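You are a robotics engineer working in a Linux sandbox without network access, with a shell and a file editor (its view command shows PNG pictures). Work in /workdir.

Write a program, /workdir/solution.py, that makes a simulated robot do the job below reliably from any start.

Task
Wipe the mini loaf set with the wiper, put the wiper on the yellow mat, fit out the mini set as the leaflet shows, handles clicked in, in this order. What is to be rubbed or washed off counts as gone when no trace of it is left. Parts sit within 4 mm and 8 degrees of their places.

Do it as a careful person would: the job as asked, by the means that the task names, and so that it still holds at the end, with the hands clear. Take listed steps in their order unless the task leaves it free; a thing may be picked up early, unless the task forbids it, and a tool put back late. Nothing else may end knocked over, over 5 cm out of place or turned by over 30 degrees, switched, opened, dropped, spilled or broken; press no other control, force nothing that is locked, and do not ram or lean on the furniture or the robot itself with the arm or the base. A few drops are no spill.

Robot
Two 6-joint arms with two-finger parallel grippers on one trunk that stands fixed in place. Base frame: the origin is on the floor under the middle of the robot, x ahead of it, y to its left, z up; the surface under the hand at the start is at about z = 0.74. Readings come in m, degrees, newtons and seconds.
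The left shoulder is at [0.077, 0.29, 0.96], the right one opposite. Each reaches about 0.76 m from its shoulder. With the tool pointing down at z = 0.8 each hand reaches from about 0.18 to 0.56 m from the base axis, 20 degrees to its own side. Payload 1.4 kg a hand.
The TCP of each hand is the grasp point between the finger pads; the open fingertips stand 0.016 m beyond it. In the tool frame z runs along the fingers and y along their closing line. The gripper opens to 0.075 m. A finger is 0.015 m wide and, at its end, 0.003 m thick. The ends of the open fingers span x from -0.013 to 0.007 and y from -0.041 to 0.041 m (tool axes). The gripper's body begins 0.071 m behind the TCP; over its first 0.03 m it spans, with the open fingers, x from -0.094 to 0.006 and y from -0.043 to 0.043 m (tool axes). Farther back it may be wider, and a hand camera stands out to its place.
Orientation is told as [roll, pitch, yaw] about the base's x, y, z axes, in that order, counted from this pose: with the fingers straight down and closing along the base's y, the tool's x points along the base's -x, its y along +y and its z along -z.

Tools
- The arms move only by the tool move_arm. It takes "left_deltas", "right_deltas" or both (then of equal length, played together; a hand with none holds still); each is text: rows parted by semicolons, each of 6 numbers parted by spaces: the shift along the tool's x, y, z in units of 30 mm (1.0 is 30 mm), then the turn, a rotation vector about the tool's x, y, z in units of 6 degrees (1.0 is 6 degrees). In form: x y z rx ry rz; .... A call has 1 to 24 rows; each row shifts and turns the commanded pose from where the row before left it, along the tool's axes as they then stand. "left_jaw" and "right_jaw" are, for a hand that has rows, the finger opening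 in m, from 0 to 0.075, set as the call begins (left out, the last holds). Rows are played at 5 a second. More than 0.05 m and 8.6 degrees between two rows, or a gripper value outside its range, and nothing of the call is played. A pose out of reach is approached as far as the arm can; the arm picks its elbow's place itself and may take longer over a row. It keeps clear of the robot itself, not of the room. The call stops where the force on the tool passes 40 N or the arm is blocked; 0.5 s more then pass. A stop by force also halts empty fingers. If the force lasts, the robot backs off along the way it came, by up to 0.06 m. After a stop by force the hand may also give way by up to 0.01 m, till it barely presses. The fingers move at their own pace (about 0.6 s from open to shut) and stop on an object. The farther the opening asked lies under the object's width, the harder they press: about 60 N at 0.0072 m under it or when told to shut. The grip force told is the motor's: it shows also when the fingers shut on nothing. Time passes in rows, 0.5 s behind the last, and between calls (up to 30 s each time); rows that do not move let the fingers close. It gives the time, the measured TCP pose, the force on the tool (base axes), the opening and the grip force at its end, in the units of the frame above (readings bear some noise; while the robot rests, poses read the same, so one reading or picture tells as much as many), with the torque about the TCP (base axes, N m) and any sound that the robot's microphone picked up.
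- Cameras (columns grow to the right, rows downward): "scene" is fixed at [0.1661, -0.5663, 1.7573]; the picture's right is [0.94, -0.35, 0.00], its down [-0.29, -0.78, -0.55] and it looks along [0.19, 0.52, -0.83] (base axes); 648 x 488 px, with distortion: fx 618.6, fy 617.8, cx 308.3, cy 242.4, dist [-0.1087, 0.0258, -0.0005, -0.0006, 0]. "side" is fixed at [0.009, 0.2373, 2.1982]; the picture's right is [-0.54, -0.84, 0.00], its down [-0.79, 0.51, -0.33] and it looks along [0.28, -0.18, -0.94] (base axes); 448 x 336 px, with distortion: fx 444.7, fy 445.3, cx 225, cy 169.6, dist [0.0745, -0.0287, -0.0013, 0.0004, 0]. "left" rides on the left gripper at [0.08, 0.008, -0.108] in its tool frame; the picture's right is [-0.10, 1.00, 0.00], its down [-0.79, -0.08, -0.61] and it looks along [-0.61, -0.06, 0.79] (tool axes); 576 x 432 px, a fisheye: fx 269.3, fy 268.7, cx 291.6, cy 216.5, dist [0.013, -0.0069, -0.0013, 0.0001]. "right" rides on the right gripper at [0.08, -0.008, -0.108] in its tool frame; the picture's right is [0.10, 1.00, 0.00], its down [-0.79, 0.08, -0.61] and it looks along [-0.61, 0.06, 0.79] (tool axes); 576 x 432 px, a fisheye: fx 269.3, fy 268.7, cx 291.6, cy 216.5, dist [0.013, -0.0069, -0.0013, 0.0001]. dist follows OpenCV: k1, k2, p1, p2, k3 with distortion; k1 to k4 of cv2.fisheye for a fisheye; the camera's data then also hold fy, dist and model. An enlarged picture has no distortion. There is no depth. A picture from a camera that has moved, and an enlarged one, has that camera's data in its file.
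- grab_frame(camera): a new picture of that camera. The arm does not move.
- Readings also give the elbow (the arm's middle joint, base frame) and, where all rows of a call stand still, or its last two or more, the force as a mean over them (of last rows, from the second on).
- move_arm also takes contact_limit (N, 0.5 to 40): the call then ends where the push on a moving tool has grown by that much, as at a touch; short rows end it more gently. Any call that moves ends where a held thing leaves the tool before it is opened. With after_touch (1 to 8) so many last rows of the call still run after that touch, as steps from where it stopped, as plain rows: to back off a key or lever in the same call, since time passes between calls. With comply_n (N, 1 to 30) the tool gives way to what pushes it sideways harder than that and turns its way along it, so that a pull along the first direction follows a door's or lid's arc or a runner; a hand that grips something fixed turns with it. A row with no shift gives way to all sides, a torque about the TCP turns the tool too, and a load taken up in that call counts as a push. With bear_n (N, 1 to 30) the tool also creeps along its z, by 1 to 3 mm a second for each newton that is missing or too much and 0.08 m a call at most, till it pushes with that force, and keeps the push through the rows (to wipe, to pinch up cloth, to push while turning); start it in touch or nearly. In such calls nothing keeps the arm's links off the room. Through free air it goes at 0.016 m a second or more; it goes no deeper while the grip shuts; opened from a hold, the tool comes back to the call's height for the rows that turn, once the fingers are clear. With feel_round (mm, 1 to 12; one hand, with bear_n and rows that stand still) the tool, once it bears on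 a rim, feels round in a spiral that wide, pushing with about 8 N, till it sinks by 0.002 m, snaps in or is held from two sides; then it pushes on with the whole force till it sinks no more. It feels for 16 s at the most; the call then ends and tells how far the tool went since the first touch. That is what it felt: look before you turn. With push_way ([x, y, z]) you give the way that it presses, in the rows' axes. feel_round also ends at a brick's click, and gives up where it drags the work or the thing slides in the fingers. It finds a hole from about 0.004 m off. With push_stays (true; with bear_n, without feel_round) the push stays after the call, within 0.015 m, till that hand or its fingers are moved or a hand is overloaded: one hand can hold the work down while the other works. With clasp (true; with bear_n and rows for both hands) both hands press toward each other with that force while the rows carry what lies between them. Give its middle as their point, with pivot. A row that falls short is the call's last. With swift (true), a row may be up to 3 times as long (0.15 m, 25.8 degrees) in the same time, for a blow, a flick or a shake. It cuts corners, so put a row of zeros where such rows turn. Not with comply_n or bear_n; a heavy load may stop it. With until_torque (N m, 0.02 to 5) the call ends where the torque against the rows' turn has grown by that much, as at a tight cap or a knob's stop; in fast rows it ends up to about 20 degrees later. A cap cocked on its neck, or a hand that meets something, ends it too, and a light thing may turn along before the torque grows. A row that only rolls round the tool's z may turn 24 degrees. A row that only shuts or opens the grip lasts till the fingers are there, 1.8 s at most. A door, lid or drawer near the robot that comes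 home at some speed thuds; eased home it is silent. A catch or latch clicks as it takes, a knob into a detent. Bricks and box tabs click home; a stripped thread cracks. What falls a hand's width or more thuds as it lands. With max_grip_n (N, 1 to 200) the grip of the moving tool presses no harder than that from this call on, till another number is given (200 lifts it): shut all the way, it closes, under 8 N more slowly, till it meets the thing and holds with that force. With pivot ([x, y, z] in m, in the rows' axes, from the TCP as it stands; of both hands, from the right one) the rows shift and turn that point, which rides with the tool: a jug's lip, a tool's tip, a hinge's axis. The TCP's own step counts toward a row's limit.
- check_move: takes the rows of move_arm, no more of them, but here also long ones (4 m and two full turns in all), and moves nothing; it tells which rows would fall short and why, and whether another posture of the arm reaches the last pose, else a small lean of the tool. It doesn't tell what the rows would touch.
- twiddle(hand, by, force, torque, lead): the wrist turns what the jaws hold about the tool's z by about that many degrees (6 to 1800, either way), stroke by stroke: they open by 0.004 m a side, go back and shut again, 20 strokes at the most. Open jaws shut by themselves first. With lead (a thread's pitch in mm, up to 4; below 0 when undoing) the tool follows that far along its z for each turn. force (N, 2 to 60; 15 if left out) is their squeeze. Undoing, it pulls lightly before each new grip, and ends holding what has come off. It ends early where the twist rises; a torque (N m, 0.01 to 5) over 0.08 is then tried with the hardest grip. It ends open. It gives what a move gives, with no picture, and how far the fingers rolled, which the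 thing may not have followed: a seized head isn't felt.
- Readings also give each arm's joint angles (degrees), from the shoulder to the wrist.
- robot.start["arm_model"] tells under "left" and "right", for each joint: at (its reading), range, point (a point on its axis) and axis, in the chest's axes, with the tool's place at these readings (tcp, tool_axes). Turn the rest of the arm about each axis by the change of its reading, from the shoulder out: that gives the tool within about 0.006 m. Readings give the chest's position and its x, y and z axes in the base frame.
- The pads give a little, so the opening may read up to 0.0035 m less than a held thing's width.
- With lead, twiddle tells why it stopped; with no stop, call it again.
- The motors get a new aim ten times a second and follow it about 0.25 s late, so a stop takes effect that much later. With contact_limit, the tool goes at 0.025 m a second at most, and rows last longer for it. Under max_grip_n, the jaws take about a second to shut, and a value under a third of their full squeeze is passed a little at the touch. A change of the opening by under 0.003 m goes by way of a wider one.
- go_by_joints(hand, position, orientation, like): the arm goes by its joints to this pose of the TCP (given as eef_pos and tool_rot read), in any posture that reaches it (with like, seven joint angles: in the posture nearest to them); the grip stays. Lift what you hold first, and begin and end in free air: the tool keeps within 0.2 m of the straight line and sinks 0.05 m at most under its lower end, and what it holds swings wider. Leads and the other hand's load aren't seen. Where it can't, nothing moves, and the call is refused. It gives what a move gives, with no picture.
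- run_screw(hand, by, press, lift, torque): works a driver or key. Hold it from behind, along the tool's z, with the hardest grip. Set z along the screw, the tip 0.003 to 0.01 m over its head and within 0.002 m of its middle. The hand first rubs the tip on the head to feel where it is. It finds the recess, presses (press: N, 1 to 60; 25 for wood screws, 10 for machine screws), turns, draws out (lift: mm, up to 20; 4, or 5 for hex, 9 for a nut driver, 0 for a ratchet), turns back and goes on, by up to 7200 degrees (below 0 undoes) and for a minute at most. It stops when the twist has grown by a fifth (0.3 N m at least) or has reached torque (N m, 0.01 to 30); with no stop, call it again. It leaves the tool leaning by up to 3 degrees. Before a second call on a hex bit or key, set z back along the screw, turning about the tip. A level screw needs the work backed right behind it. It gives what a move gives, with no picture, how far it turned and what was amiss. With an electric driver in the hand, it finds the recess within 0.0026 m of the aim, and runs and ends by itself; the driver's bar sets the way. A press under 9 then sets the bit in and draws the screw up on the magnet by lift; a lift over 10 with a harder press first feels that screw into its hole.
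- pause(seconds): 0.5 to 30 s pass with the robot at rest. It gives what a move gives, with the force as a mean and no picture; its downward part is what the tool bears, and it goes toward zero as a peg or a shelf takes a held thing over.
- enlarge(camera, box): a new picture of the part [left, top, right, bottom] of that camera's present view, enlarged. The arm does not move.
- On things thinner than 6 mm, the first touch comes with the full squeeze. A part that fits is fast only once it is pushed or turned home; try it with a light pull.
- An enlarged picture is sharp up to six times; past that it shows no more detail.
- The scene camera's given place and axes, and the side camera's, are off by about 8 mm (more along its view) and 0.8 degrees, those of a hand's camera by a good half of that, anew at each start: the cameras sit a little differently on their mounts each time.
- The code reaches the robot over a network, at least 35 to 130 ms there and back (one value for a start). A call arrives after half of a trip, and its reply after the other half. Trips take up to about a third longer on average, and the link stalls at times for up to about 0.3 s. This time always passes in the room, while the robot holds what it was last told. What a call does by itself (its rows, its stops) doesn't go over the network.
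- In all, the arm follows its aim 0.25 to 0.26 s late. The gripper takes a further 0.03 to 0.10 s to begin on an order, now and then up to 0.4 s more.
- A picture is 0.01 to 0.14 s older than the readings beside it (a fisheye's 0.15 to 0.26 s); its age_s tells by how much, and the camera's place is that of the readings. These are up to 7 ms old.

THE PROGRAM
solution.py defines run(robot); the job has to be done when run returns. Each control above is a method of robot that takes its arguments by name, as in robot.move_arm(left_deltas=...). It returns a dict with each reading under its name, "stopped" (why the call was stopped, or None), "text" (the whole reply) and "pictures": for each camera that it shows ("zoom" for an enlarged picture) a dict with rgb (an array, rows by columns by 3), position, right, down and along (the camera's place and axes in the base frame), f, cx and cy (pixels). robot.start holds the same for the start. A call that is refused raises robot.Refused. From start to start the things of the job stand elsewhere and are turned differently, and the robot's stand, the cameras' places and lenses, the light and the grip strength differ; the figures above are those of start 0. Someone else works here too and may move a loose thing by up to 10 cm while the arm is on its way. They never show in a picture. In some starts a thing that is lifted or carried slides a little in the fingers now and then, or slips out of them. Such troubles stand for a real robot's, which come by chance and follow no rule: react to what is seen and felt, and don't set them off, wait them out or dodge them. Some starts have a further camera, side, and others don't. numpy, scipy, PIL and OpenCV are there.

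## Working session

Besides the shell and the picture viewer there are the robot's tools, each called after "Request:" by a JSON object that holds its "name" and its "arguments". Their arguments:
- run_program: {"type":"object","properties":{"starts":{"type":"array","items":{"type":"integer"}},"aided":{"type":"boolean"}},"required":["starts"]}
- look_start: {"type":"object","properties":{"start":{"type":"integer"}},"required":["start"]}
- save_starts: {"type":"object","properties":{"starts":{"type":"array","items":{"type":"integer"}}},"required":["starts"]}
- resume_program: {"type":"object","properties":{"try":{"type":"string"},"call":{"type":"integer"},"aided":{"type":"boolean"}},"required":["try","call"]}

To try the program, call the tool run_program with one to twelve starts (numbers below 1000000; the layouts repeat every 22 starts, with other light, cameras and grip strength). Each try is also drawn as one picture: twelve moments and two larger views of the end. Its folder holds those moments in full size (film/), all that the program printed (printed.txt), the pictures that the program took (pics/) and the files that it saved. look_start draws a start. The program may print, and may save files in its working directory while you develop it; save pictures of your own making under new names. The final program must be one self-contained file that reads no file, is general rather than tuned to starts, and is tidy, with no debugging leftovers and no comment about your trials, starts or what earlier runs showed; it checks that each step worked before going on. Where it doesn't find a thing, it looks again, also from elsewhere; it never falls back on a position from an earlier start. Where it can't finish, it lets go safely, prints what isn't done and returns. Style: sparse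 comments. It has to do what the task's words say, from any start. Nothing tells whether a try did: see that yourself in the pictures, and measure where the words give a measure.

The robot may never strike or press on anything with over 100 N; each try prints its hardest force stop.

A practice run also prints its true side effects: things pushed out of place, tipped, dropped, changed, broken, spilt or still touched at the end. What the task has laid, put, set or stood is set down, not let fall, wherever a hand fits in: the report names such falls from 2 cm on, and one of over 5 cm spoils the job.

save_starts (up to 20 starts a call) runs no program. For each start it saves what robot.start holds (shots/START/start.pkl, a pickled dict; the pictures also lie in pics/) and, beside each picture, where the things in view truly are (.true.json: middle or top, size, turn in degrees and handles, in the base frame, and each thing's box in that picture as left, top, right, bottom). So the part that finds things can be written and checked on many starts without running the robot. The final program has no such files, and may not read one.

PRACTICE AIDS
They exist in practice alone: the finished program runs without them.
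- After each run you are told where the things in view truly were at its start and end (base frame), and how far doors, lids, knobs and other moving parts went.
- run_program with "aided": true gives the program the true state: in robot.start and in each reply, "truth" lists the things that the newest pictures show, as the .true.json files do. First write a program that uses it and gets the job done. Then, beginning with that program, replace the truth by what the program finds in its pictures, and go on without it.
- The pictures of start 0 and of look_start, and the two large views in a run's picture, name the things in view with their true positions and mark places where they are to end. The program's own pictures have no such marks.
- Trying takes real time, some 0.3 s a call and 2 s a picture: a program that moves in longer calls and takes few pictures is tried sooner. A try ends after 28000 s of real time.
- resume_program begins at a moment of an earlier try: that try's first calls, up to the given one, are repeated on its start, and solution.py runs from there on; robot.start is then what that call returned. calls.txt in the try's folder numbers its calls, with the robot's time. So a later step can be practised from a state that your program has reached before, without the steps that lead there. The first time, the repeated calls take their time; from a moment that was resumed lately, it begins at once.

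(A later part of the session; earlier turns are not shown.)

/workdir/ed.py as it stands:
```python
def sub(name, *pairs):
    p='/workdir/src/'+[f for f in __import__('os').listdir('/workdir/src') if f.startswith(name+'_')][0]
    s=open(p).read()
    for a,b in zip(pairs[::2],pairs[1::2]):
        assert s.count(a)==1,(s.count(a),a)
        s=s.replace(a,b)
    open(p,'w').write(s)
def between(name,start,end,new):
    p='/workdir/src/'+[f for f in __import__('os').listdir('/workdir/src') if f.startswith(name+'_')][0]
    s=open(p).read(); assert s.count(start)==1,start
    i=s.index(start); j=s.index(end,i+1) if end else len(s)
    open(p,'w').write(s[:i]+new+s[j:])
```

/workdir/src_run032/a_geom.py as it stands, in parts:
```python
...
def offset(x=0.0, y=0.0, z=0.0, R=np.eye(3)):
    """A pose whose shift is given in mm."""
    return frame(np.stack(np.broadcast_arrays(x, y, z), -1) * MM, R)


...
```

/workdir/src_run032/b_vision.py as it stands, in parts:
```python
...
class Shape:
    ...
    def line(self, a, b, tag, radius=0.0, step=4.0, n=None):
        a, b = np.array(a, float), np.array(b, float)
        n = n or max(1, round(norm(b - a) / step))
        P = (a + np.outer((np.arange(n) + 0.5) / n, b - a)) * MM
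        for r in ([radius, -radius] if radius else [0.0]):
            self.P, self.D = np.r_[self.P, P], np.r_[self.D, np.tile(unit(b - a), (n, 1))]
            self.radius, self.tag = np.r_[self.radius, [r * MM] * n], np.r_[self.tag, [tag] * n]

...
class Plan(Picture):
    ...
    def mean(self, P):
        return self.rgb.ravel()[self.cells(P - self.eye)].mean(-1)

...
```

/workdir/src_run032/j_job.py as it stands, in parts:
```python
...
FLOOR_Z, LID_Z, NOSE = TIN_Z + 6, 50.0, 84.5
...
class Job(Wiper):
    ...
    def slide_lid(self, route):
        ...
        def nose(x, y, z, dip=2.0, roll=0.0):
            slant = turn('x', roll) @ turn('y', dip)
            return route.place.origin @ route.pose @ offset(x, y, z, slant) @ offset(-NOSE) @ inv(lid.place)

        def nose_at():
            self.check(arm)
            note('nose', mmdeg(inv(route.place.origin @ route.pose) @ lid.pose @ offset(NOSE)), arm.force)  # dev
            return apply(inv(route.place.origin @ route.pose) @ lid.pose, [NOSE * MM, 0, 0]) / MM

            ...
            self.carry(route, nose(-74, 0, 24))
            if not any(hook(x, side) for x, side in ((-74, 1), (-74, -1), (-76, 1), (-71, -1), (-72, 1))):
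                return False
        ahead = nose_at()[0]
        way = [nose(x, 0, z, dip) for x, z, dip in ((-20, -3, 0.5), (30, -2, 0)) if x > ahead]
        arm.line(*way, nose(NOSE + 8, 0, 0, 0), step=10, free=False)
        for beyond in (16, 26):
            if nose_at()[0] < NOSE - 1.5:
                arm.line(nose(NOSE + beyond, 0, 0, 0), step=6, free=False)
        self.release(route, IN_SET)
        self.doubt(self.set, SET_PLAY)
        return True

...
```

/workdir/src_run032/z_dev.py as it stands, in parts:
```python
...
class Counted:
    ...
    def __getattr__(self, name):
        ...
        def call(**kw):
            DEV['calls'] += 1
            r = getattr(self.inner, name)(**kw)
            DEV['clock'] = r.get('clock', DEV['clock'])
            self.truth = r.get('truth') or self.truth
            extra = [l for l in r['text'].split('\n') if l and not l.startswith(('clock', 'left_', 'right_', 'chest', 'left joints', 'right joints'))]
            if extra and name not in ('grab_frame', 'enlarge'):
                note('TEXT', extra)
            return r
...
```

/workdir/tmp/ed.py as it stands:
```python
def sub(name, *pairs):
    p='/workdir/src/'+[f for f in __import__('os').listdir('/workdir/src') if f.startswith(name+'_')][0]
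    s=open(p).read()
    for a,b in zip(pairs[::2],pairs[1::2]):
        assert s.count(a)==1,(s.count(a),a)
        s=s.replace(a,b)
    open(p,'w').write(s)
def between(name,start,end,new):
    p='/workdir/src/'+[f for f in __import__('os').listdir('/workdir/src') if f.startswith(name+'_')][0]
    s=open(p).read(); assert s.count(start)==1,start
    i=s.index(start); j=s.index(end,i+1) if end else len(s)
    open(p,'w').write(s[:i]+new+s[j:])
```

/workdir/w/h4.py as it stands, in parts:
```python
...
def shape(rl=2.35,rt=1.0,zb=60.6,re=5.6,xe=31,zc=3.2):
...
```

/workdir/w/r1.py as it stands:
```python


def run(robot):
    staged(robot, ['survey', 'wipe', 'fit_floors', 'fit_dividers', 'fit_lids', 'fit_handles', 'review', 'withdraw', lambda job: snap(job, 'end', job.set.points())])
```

View /workdir/tmp/m.png

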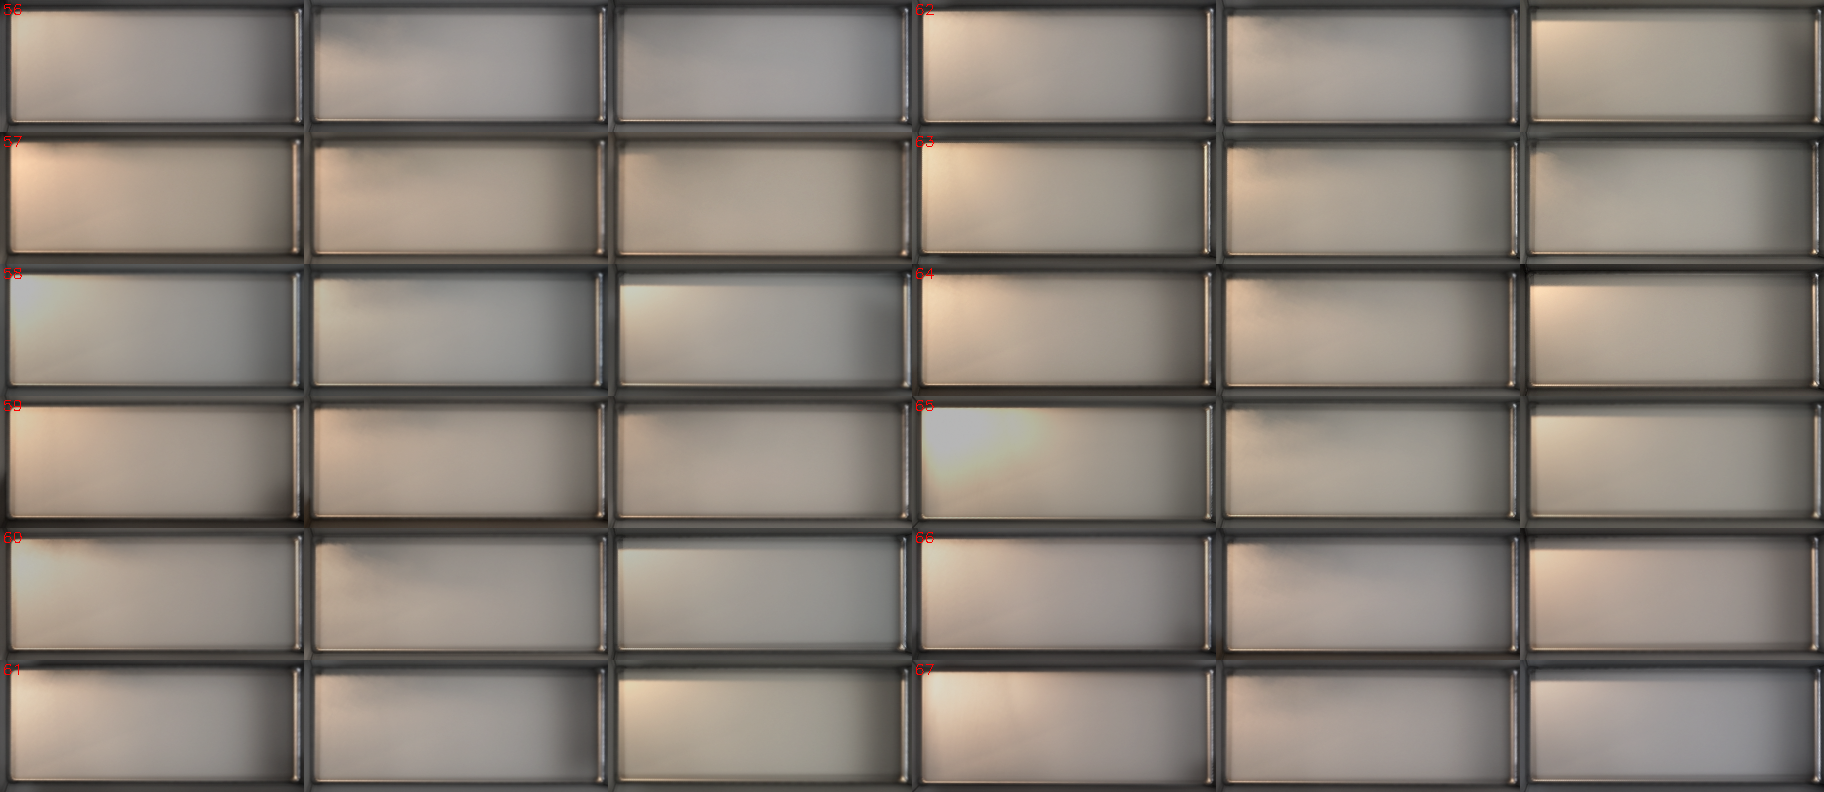

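```bash
cd /workdir; python3 - <<'EOF'
import cv2,glob,numpy as np
ims=[]
for s in range(56,68):
    f=sorted(glob.glob(f'/workdir/runs/032_start{s}/film/*.png'))[-1]
    im=cv2.imread(f); h,w=im.shape[:2]
    im=im[int(h*.12):, int(w*.2):int(w*.85)].copy()
    cv2.putText(im,str(s),(4,20),0,0.7,(0,0,255),2); ims.append(im)
M=np.vstack([np.hstack(ims[i:i+4]) for i in (0,4,8)]); print(M.shape); cv2.imwrite('tmp/m.png',M)
EOF
W=160 ./lg 32 57 '^57[5-9] ' | head -24
```

```text
(1056, 1664, 3)
575 1011s see right z handle s 0.66 t 0.66 n 89 off 0.6 [-0.2 -0.   0.1 -0.1 -0.1  0.1] [v575_214]
575 1011s see right z loaf set s 0.55 t 0.55 n 94 off 2.9 [-1.1  1.   0.5  0.1  0.1  0.2] [v575_215]
576 1013s lower handle 26.0 [ 0.29  0.06 25.11] [-4.3 -2.9 -0.3]
577 1014s lower handle 23.5 [ 0.86  1.56 26.38] [-2.5 -2.2  0.6]
578 1015s press handle 10.0 0.0 [0.01 0.69 9.86] [-1.6 -1.8  0.4]
579 1016s press handle -2 0.0 [ 0.03  0.55 -1.34] [-4.7 -4.   1.1]
580 1017s press handle -2 3 [-0.1  -0.93 -2.96] [1.1 1.6 2.1]
581 1018s TEXT ['heard: snap', 'stops so far: 1', 'stopped in row 1 (right hand): the arm was blocked; the commanded pose is now the measured one']
581 1018s press handle -2 6 [-0.02 -0.54 -2.73] [0.6 0.7 0.6]
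582 1019s TEXT ['stops so far: 1']
583 1020s TEXT ['stops so far: 1']
584 1022s TEXT ['stops so far: 1']
585 1023s TEXT ['stops so far: 1']
586 1023s see right w loaf set s 0.41 t 0.41 n 29 off 3.2 [-0.9  0.8 -1.5 -0.   0.5 -0.1] [v586_216]
586 1023s see right w handle s 0.61 t 0.61 n 74 off 1.8 [-0.9 -0.5 -1.5 -0.3 -0.   0.3] [v586_217]
587 1023s see right z handle s 0.61 t 0.61 n 75 off 1.3 [-0.2  0.  -0.3  0.1 -0.3  0. ] [v587_218]
587 1023s SITS handle [-0.91 -0.41 -0.96 -0.16 -0.26  0.26]
587 1023s travel right lifts [0] [ 160. -525.  980.]
588 1026s TEXT ['stops so far: 1']
589 1031s TEXT ['stops so far: 1']
590 1034s TEXT ['stops so far: 1']
591 1035s TEXT ['stops so far: 1']
592 1035s see scene z loaf set s 0.57 t 0.57 n 134 off 0.6 [-0.  -0.1  0.1  0.  -0.   0. ] [v592_219]
592 1035s ROUTE handle right [0.1] direct from [ 565.43 -248.36  743.52] 0 tip [ 6.48  4.17 49.15] dir [ 0.47  0.3  -0.83] slant 0 0 to [   0.  -151.9   24.7] 0
```

View /workdir/tmp/m.png

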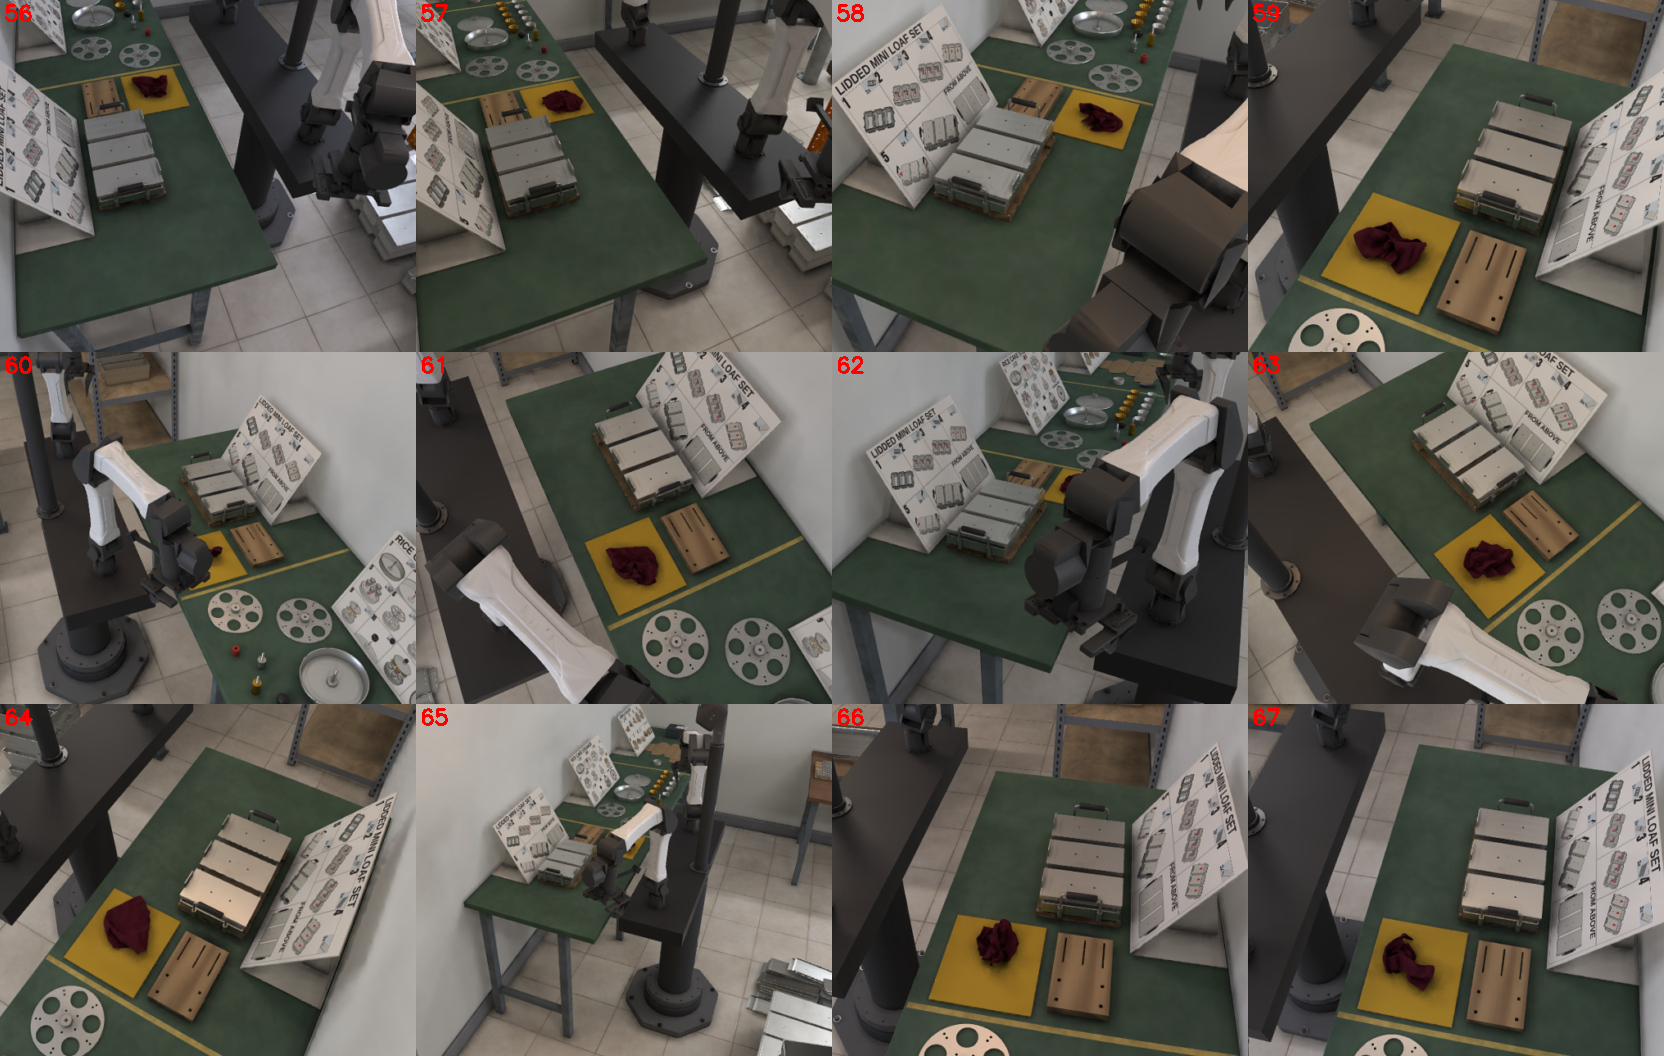

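```bash
cd /workdir; W=150 HIDE="travel|trace|overlook|CASE|TEXT" ./lg 29 201 '^49[5-9] ' | sed -n '1,/SITS/p' | tail -75
```

```text
515 1100s NOSEE left w lid s 0.88 t 0.91 n 135 off 8.2 [-11.1  -0.2   0.7   0.6   0.2   0.2] [v515_208]
516 1100s NOSEE left z lid s 0.86 t 0.82 n 136 off 8.7 [-11.1  -0.1   0.7   0.3  -0.3   0.1] [v516_209]
519 1109s see scene z loaf set s 0.48 t 0.48 n 554 off 0.7 [-0.1  0.3 -0.  -0.   0.  -0. ] [v519_210]
522 1116s NOSEE left w loaf set s 0.26 t 0.26 n 281 off 1.0 [-0.1 -0.5  0.1 -0.1  0.   0.2] [v522_211]
525 1120s see left w loaf set s 0.45 t 0.45 n 456 off 0.6 [-0.4  0.1  0.1  0.  -0.   0. ] [v525_212]
529 1132s NOSEE right w loaf set s 0.35 t 0.35 n 406 off 2.4 [-0.9  1.5 -0.4 -0.  -0.  -0.1] [v529_213]
532 1159s NOSEE right w loaf set s 0.31 t 0.31 n 422 off 2.5 [-0.5 -1.7 -0.7  0.1 -0.1 -0.2] [v532_214]
535 1163s see right w loaf set s 0.40 t 0.40 n 552 off 1.1 [-0.5  0.5  0.   0.  -0.  -0.2] [v535_215]
538 1168s NOSEE right w loaf set s 0.37 t 0.37 n 312 off 1.7 [-0.6  0.9 -0.7  0.  -0.  -0.1] [v538_216]
541 1194s see right w loaf set s 0.49 t 0.49 n 246 off 1.9 [-0.4  1.3  0.1 -0.1 -0.  -0.1] [v541_217]
541 1194s see right w lid s 0.80 t 0.63 n 144 off 0.3 [ 0.1  0.   0.2  0.1 -0.3  0. ] [v541_218]
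542 1194s see right z lid s 0.79 t 0.62 n 143 off 0.7 [ 0.3  0.  -0.2 -0.1 -0.1  0. ] [v542_219]
542 1194s RECOVERED lid None [528.49  59.87  50.45   0.26   0.01  -0.07]
542 1194s TRUTH lid mine [528.49  59.8  805.45] 0 [(array([540., 158., 805.]), -90.0, 0), (array([531.,  60., 805.]), -90.0, 0), (array([571., 331., 7
542 1194s ROUTE lid left [0.1] direct from [528.49  59.87 790.45] 0 tip [-82.3   0.   15.5] dir [ 0.   -0.42 -0.91] slant 0 0 to [ 0.  0. 50.] 0
547 1208s see left w loaf set s 0.53 t 0.53 n 173 off 1.7 [-0.8 -0.5 -0.2  0.2  0.1  0.1] [v547_220]
547 1208s see left w lid s 0.84 t 0.76 n 157 off 0.9 [ 0.5  0.7  0.1 -0.3  0.4 -0.3] [v547_221]
548 1208s see left z lid s 0.79 t 0.77 n 157 off 0.8 [ 0.2 -0.1  0.1 -0.2  0.   0.1] [v548_222]
550 1212s grip at [ 0.1  -0.56 -0.    0.03  0.06 -0.07] [ 1.4 -0.5  1.3]
551 1214s shut lid 0.0023 [ 0.9  -0.79  0.95  0.06  0.16 -0.22]
551 1214s CHECKPOINT grasped
551 1214s nose [72.38  1.14 -0.31  0.04  0.44 -0.11] [-0.3  0.5  1.7]
552 1214s nose [75.51  0.82 -4.17  0.52  2.79 -0.23] [-7.4  1.8  2.1]
553 1216s nose [76.33  1.58 -5.35  0.34  4.16 -0.09] [-8.1  3.1  3.4]
559 1222s see left w loaf set s 0.58 t 0.58 n 180 off 1.5 [-0.3 -1.3 -0.5  0.2  0.   0.2] [v559_223]
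559 1222s NOSEE left w lid s 0.87 t 0.74 n 158 off 7.4 [-10.2   1.4   0.5  -0.2  -0.   -0.1] [v559_224]
560 1222s NOSEE left z lid s 0.87 t 0.74 n 157 off 7.6 [-10.    1.2   0.4  -0.3  -0.   -0. ] [v560_225]
564 1232s see left w loaf set s 0.51 t 0.51 n 126 off 1.4 [ 0.1  0.6  0.   0.1  0.1 -0.4] [v564_226]
564 1232s NOSEE left w lid s 0.50 t 0.09 n 138 off 1.9 [ 2.1 -0.2  1.1 -0.3 -0.2  0.2] [v564_227]
565 1232s NOSEE left z lid s 0.87 t 0.86 n 132 off 8.0 [-10.4  -0.2   1.   -0.   -0.1   0.2] [v565_228]
568 1236s see left w loaf set s 0.56 t 0.56 n 142 off 1.2 [ 0.6 -0.6  0.3 -0.1  0.   0.1] [v568_229]
568 1236s NOSEE left w lid s 0.91 t 0.90 n 135 off 7.5 [-10.1  -0.6   1.1   0.3  -0.    0.2] [v568_230]
569 1236s NOSEE left z lid s 0.89 t 0.87 n 135 off 8.1 [-10.3  -0.5   1.    0.1  -0.5   0.1] [v569_231]
572 1245s see scene z loaf set s 0.48 t 0.48 n 553 off 0.7 [ 0.1  0.3 -0.  -0.   0.   0. ] [v572_232]
575 1253s NOSEE left w loaf set s 0.29 t 0.29 n 286 off 1.0 [ 0.4 -0.1  0.2 -0.1  0.1  0.2] [v575_233]
578 1256s see left w loaf set s 0.43 t 0.43 n 452 off 1.0 [ 0.4  0.6  0.2  0.1 -0.1  0.1] [v578_234]
582 1268s NOSEE right w loaf set s 0.36 t 0.36 n 405 off 1.8 [-0.5  1.2 -0.2  0.  -0.1 -0.1] [v582_235]
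585 1298s NOSEE right w loaf set s 0.34 t 0.34 n 413 off 2.7 [-0.8  1.9 -0.3 -0.1 -0.1 -0.1] [v585_236]
588 1303s NOSEE right w loaf set s 0.39 t 0.39 n 553 off 1.6 [-0.2  1.2  0.2  0.  -0.1 -0.1] [v588_237]
591 1307s NOSEE right w loaf set s 0.34 t 0.34 n 317 off 5.9 [-0.4  3.8  2.4 -0.1 -0.2 -0.4] [v591_238]
594 1338s see right w loaf set s 0.52 t 0.52 n 255 off 1.9 [-0.5  1.1 -0.4 -0.1 -0.  -0.2] [v594_239]
594 1338s see right w lid s 0.87 t 0.95 n 132 off 0.8 [ 0.   1.   1.   0.2  0.  -0.2] [v594_240]
595 1338s see right z lid s 0.88 t 0.93 n 132 off 0.6 [ 0.2 -0.  -0.  -0.3  0.   0. ] [v595_241]
595 1338s RECOVERED lid None [529.31  59.31  51.45  -0.2    0.27  -0.08]
595 1338s TRUTH lid mine [529.38  59.36 806.45] 0 [(array([540., 157., 805.]), -90.0, 0), (array([531.,  59., 805.]), -90.0, 0), (array([571., 331., 7
595 1338s ROUTE lid left [0.1] direct from [529.31  59.31 791.45] 0 tip [-82.3   0.   15.5] dir [ 0.   -0.42 -0.91] slant 0 0 to [ 0.  0. 50.] 0
600 1353s see left w loaf set s 0.57 t 0.57 n 157 off 1.6 [ 0.6  0.7  0.1  0.2 -0.   0.1] [v600_242]
600 1353s see left w lid s 0.89 t 0.80 n 156 off 1.3 [-0.1  0.6 -1.1  0.2  0.2 -0.2] [v600_243]
601 1353s see left z lid s 0.85 t 0.68 n 156 off 0.8 [ 0.1 -0.1 -0.3 -0.1  0.   0.1] [v601_244]
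603 1357s grip at [0.07 0.81 0.45 0.08 0.17 0.01] [ 4.5 -1.3 -0.4]
604 1358s shut lid 0.0021 [ 0.67  0.14  1.17  0.13  0.17 -0.08]
604 1358s CHECKPOINT grasped
604 1358s nose [73.25  0.73 -0.19 -0.01  0.48 -0.15] [-0.7  0.1 -0.1]
605 1359s nose [75.05  1.18 -4.    0.57  2.91 -0.18] [-10.4   2.9   2.5]
606 1360s nose [76.34  2.66 -4.94  0.58  4.18 -0.01] [-7.7  1.7  3.8]
612 1366s see left w loaf set s 0.53 t 0.53 n 178 off 1.6 [-1.  -1.4 -0.1  0.2  0.   0.2] [v612_245]
612 1366s see left w lid s 0.74 t 0.45 n 156 off 5.7 [-7.5  0.1 -1.2 -1.   0.3 -0.3] [v612_246]
613 1366s NOSEE left z lid s 0.84 t 0.64 n 156 off 6.1 [-2.8  0.9  1.1  0.4 -0.3  0.2] [v613_247]
613 1366s ROUTE lid left [0.1] direct from [533.45  57.93 789.34] 0 tip [-82.3   0.   15.5] dir [ 0.   -0.42 -0.91] slant 0 0 to [ 0.  0. 50.] 0
616 1370s see left w loaf set s 0.52 t 0.52 n 191 off 2.0 [ 1.2 -0.  -0.5  0.2  0.   0.2] [v616_248]
616 1370s see left w lid s 0.84 t 0.61 n 157 off 5.4 [-3.5  1.3  0.7  0.5 -0.4  0.2] [v616_249]
617 1370s see left z lid s 0.84 t 0.66 n 157 off 3.3 [-1.3  0.4  0.4  0.2 -0.1  0. ] [v617_250]
619 1375s grip at [ 0.34  0.31 -0.53  0.25 -0.08 -0.06] [0.2 0.2 1.4]
620 1376s shut lid 0.0019 [ 0.84 -0.02  0.78  0.24 -0.18 -0.1 ]
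620 1376s CHECKPOINT grasped
620 1376s nose [76.11  0.44 -0.95 -0.47  0.33 -0.31] [1.  0.2 1.6]
621 1377s nose [76.89  0.52 -4.39  0.6   2.47 -0.42] [-7.8  2.6  2.9]
622 1378s nose [77.95  1.29 -5.29  0.53  3.83 -0.37] [-4.1 -0.5  5. ]
628 1384s see left w loaf set s 0.56 t 0.56 n 181 off 0.9 [ 0.1 -0.5 -0.1  0.2 -0.   0.1] [v628_251]
628 1384s NOSEE left w lid s 0.88 t 0.74 n 157 off 7.0 [-9.7  1.7  0.4 -0.2 -0.  -0.3] [v628_252]
629 1384s NOSEE left z lid s 0.86 t 0.71 n 158 off 7.3 [-9.6  1.5  0.3 -0.3  0.  -0.4] [v629_253]
633 1394s see left w loaf set s 0.52 t 0.52 n 117 off 1.9 [ 1.   1.2  0.4  0.1  0.  -0.3] [v633_254]
633 1394s see left w lid s 0.59 t 0.40 n 137 off 2.5 [-3.3  0.2  0.7 -0.2  0.4  0. ] [v633_255]
634 1394s NOSEE left z lid s 0.54 t 0.29 n 137 off 3.9 [-2.1 -0.   0.3  0.3  0.1 -0.1] [v634_256]
634 1394s SITS lid [-2.46  0.16  0.35 -0.17  0.4   0.04]
```

```bash
cd /workdir; python3 - <<'EOF'
import glob,re,numpy as np
v=[]
for f in sorted(glob.glob('/workdir/runs/032_start*/log.txt')+glob.glob('/workdir/runs/022_start*/log.txt')+glob.glob('/workdir/runs/029_start*/log.txt')):
    last=None
    for l in open(f):
        if ' nose ' in l: last=float(l.split('[')[1].split()[0])
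        if 'SITS lid' in l and last is not None: v.append(last); last=None
print(np.sort(v).round(1))
for k in ('false floor','divider','lid','handle'):
    a=[]
    for f in sorted(glob.glob('/workdir/runs/032_start*/log.txt')):
        for l in open(f):
            if 'SITS '+k in l: a.append([float(x) for x in l.split('[')[1].rstrip(']\n').split()])
    a=np.array(a); print(k,len(a),a.mean(0).round(2),np.abs(a).max(0).round(2))
EOF
```

```text
[78.  83.5 83.6 83.7 83.7 83.7 83.8 83.8 83.8 83.8 83.9 84.  84.  84.
 84.  84.1 84.1 84.1 84.1 84.2 84.2 84.2 84.2 84.2 84.3 84.3 84.3 84.3
 84.3 84.3 84.4 84.4 84.4 84.4 84.4 84.5 84.5 84.5 84.6 84.6 84.6 84.6
 84.7 84.7 84.7 84.8 84.8 84.8 84.9 84.9 84.9 84.9 84.9 84.9 85.  85.
 85.  85.  85.1 85.1 85.2 85.2 85.2 85.2 85.3 85.3 85.3 85.4 85.4 85.4
 85.5 85.6 85.6 85.6 85.6 85.6 85.7 85.7 85.7 85.7 85.8 85.8 85.8 85.9
 85.9 86.  86.  86.1 86.1 86.3 86.4 86.5 86.6 86.9 87.2]
false floor 36 [-0.04 -0.16  0.6  -0.02 -0.18  0.01] [2.43 1.61 1.11 0.43 0.72 0.37]
divider 36 [ 0.48  0.16  0.43 -0.   -1.74  0.04] [2.09 1.7  0.9  1.02 6.15 1.13]
lid 36 [-0.36  0.05  0.43  0.01  0.05 -0.01] [1.12 1.39 1.01 0.36 0.34 1.  ]
handle 24 [-1.08 -0.04 -0.65 -0.07  0.03  0.05] [2.47 1.3  1.25 0.67 0.68 0.51]
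```

```bash
cd /workdir; cat > tmp/e.py <<'EOF'
from ed import *
sub('j', """                arm.line(nose(NOSE + beyond, 0, 0, 0), step=6, free=False)
""", """                arm.line(nose(NOSE + beyond, 0, 0, 0), step=6, free=False)
        route.pose = route.pose @ offset(min(nose_at()[0] - NOSE + 1.5, 0))
""")
sub('z', "if extra and name not in ('grab_frame', 'enlarge'):", "extra = [l for l in extra if not l.startswith('stops so far')]\n            if extra and name not in ('grab_frame', 'enlarge'):")
EOF
./py tmp/e.py; ./mk w/r1.py
cat > w/sum.sh <<'EOF'
#!/bin/bash
cd /workdir
for d in runs/$(printf %03d $1)_start*; do f=$d/log.txt; echo "== ${d#*start}: SITS $(grep -c SITS $f) routes $(grep -c ROUTE $f) $(grep REVIEW $f | cut -d' ' -f3- | tr -d 'rue, []')$(grep -E " tug |wiped|on mat|stain" $f | tr -d '[]' | awk '/tug/{if($6>m)m=$6; n++} /on mat/{printf " mat %.2f",$5} /stain/{printf " st %s/%s",$5,$7} END{print " tugs",n,"max",m}')"; grep -E "SLIPPED|RECOVERED|FAILED|Traceback|TEXT.*(stop|thud|left the|reach)" $f | cut -c1-150 | head -8; done
EOF
chmod +x w/sum.sh
```

```text
2300 solution.py
```

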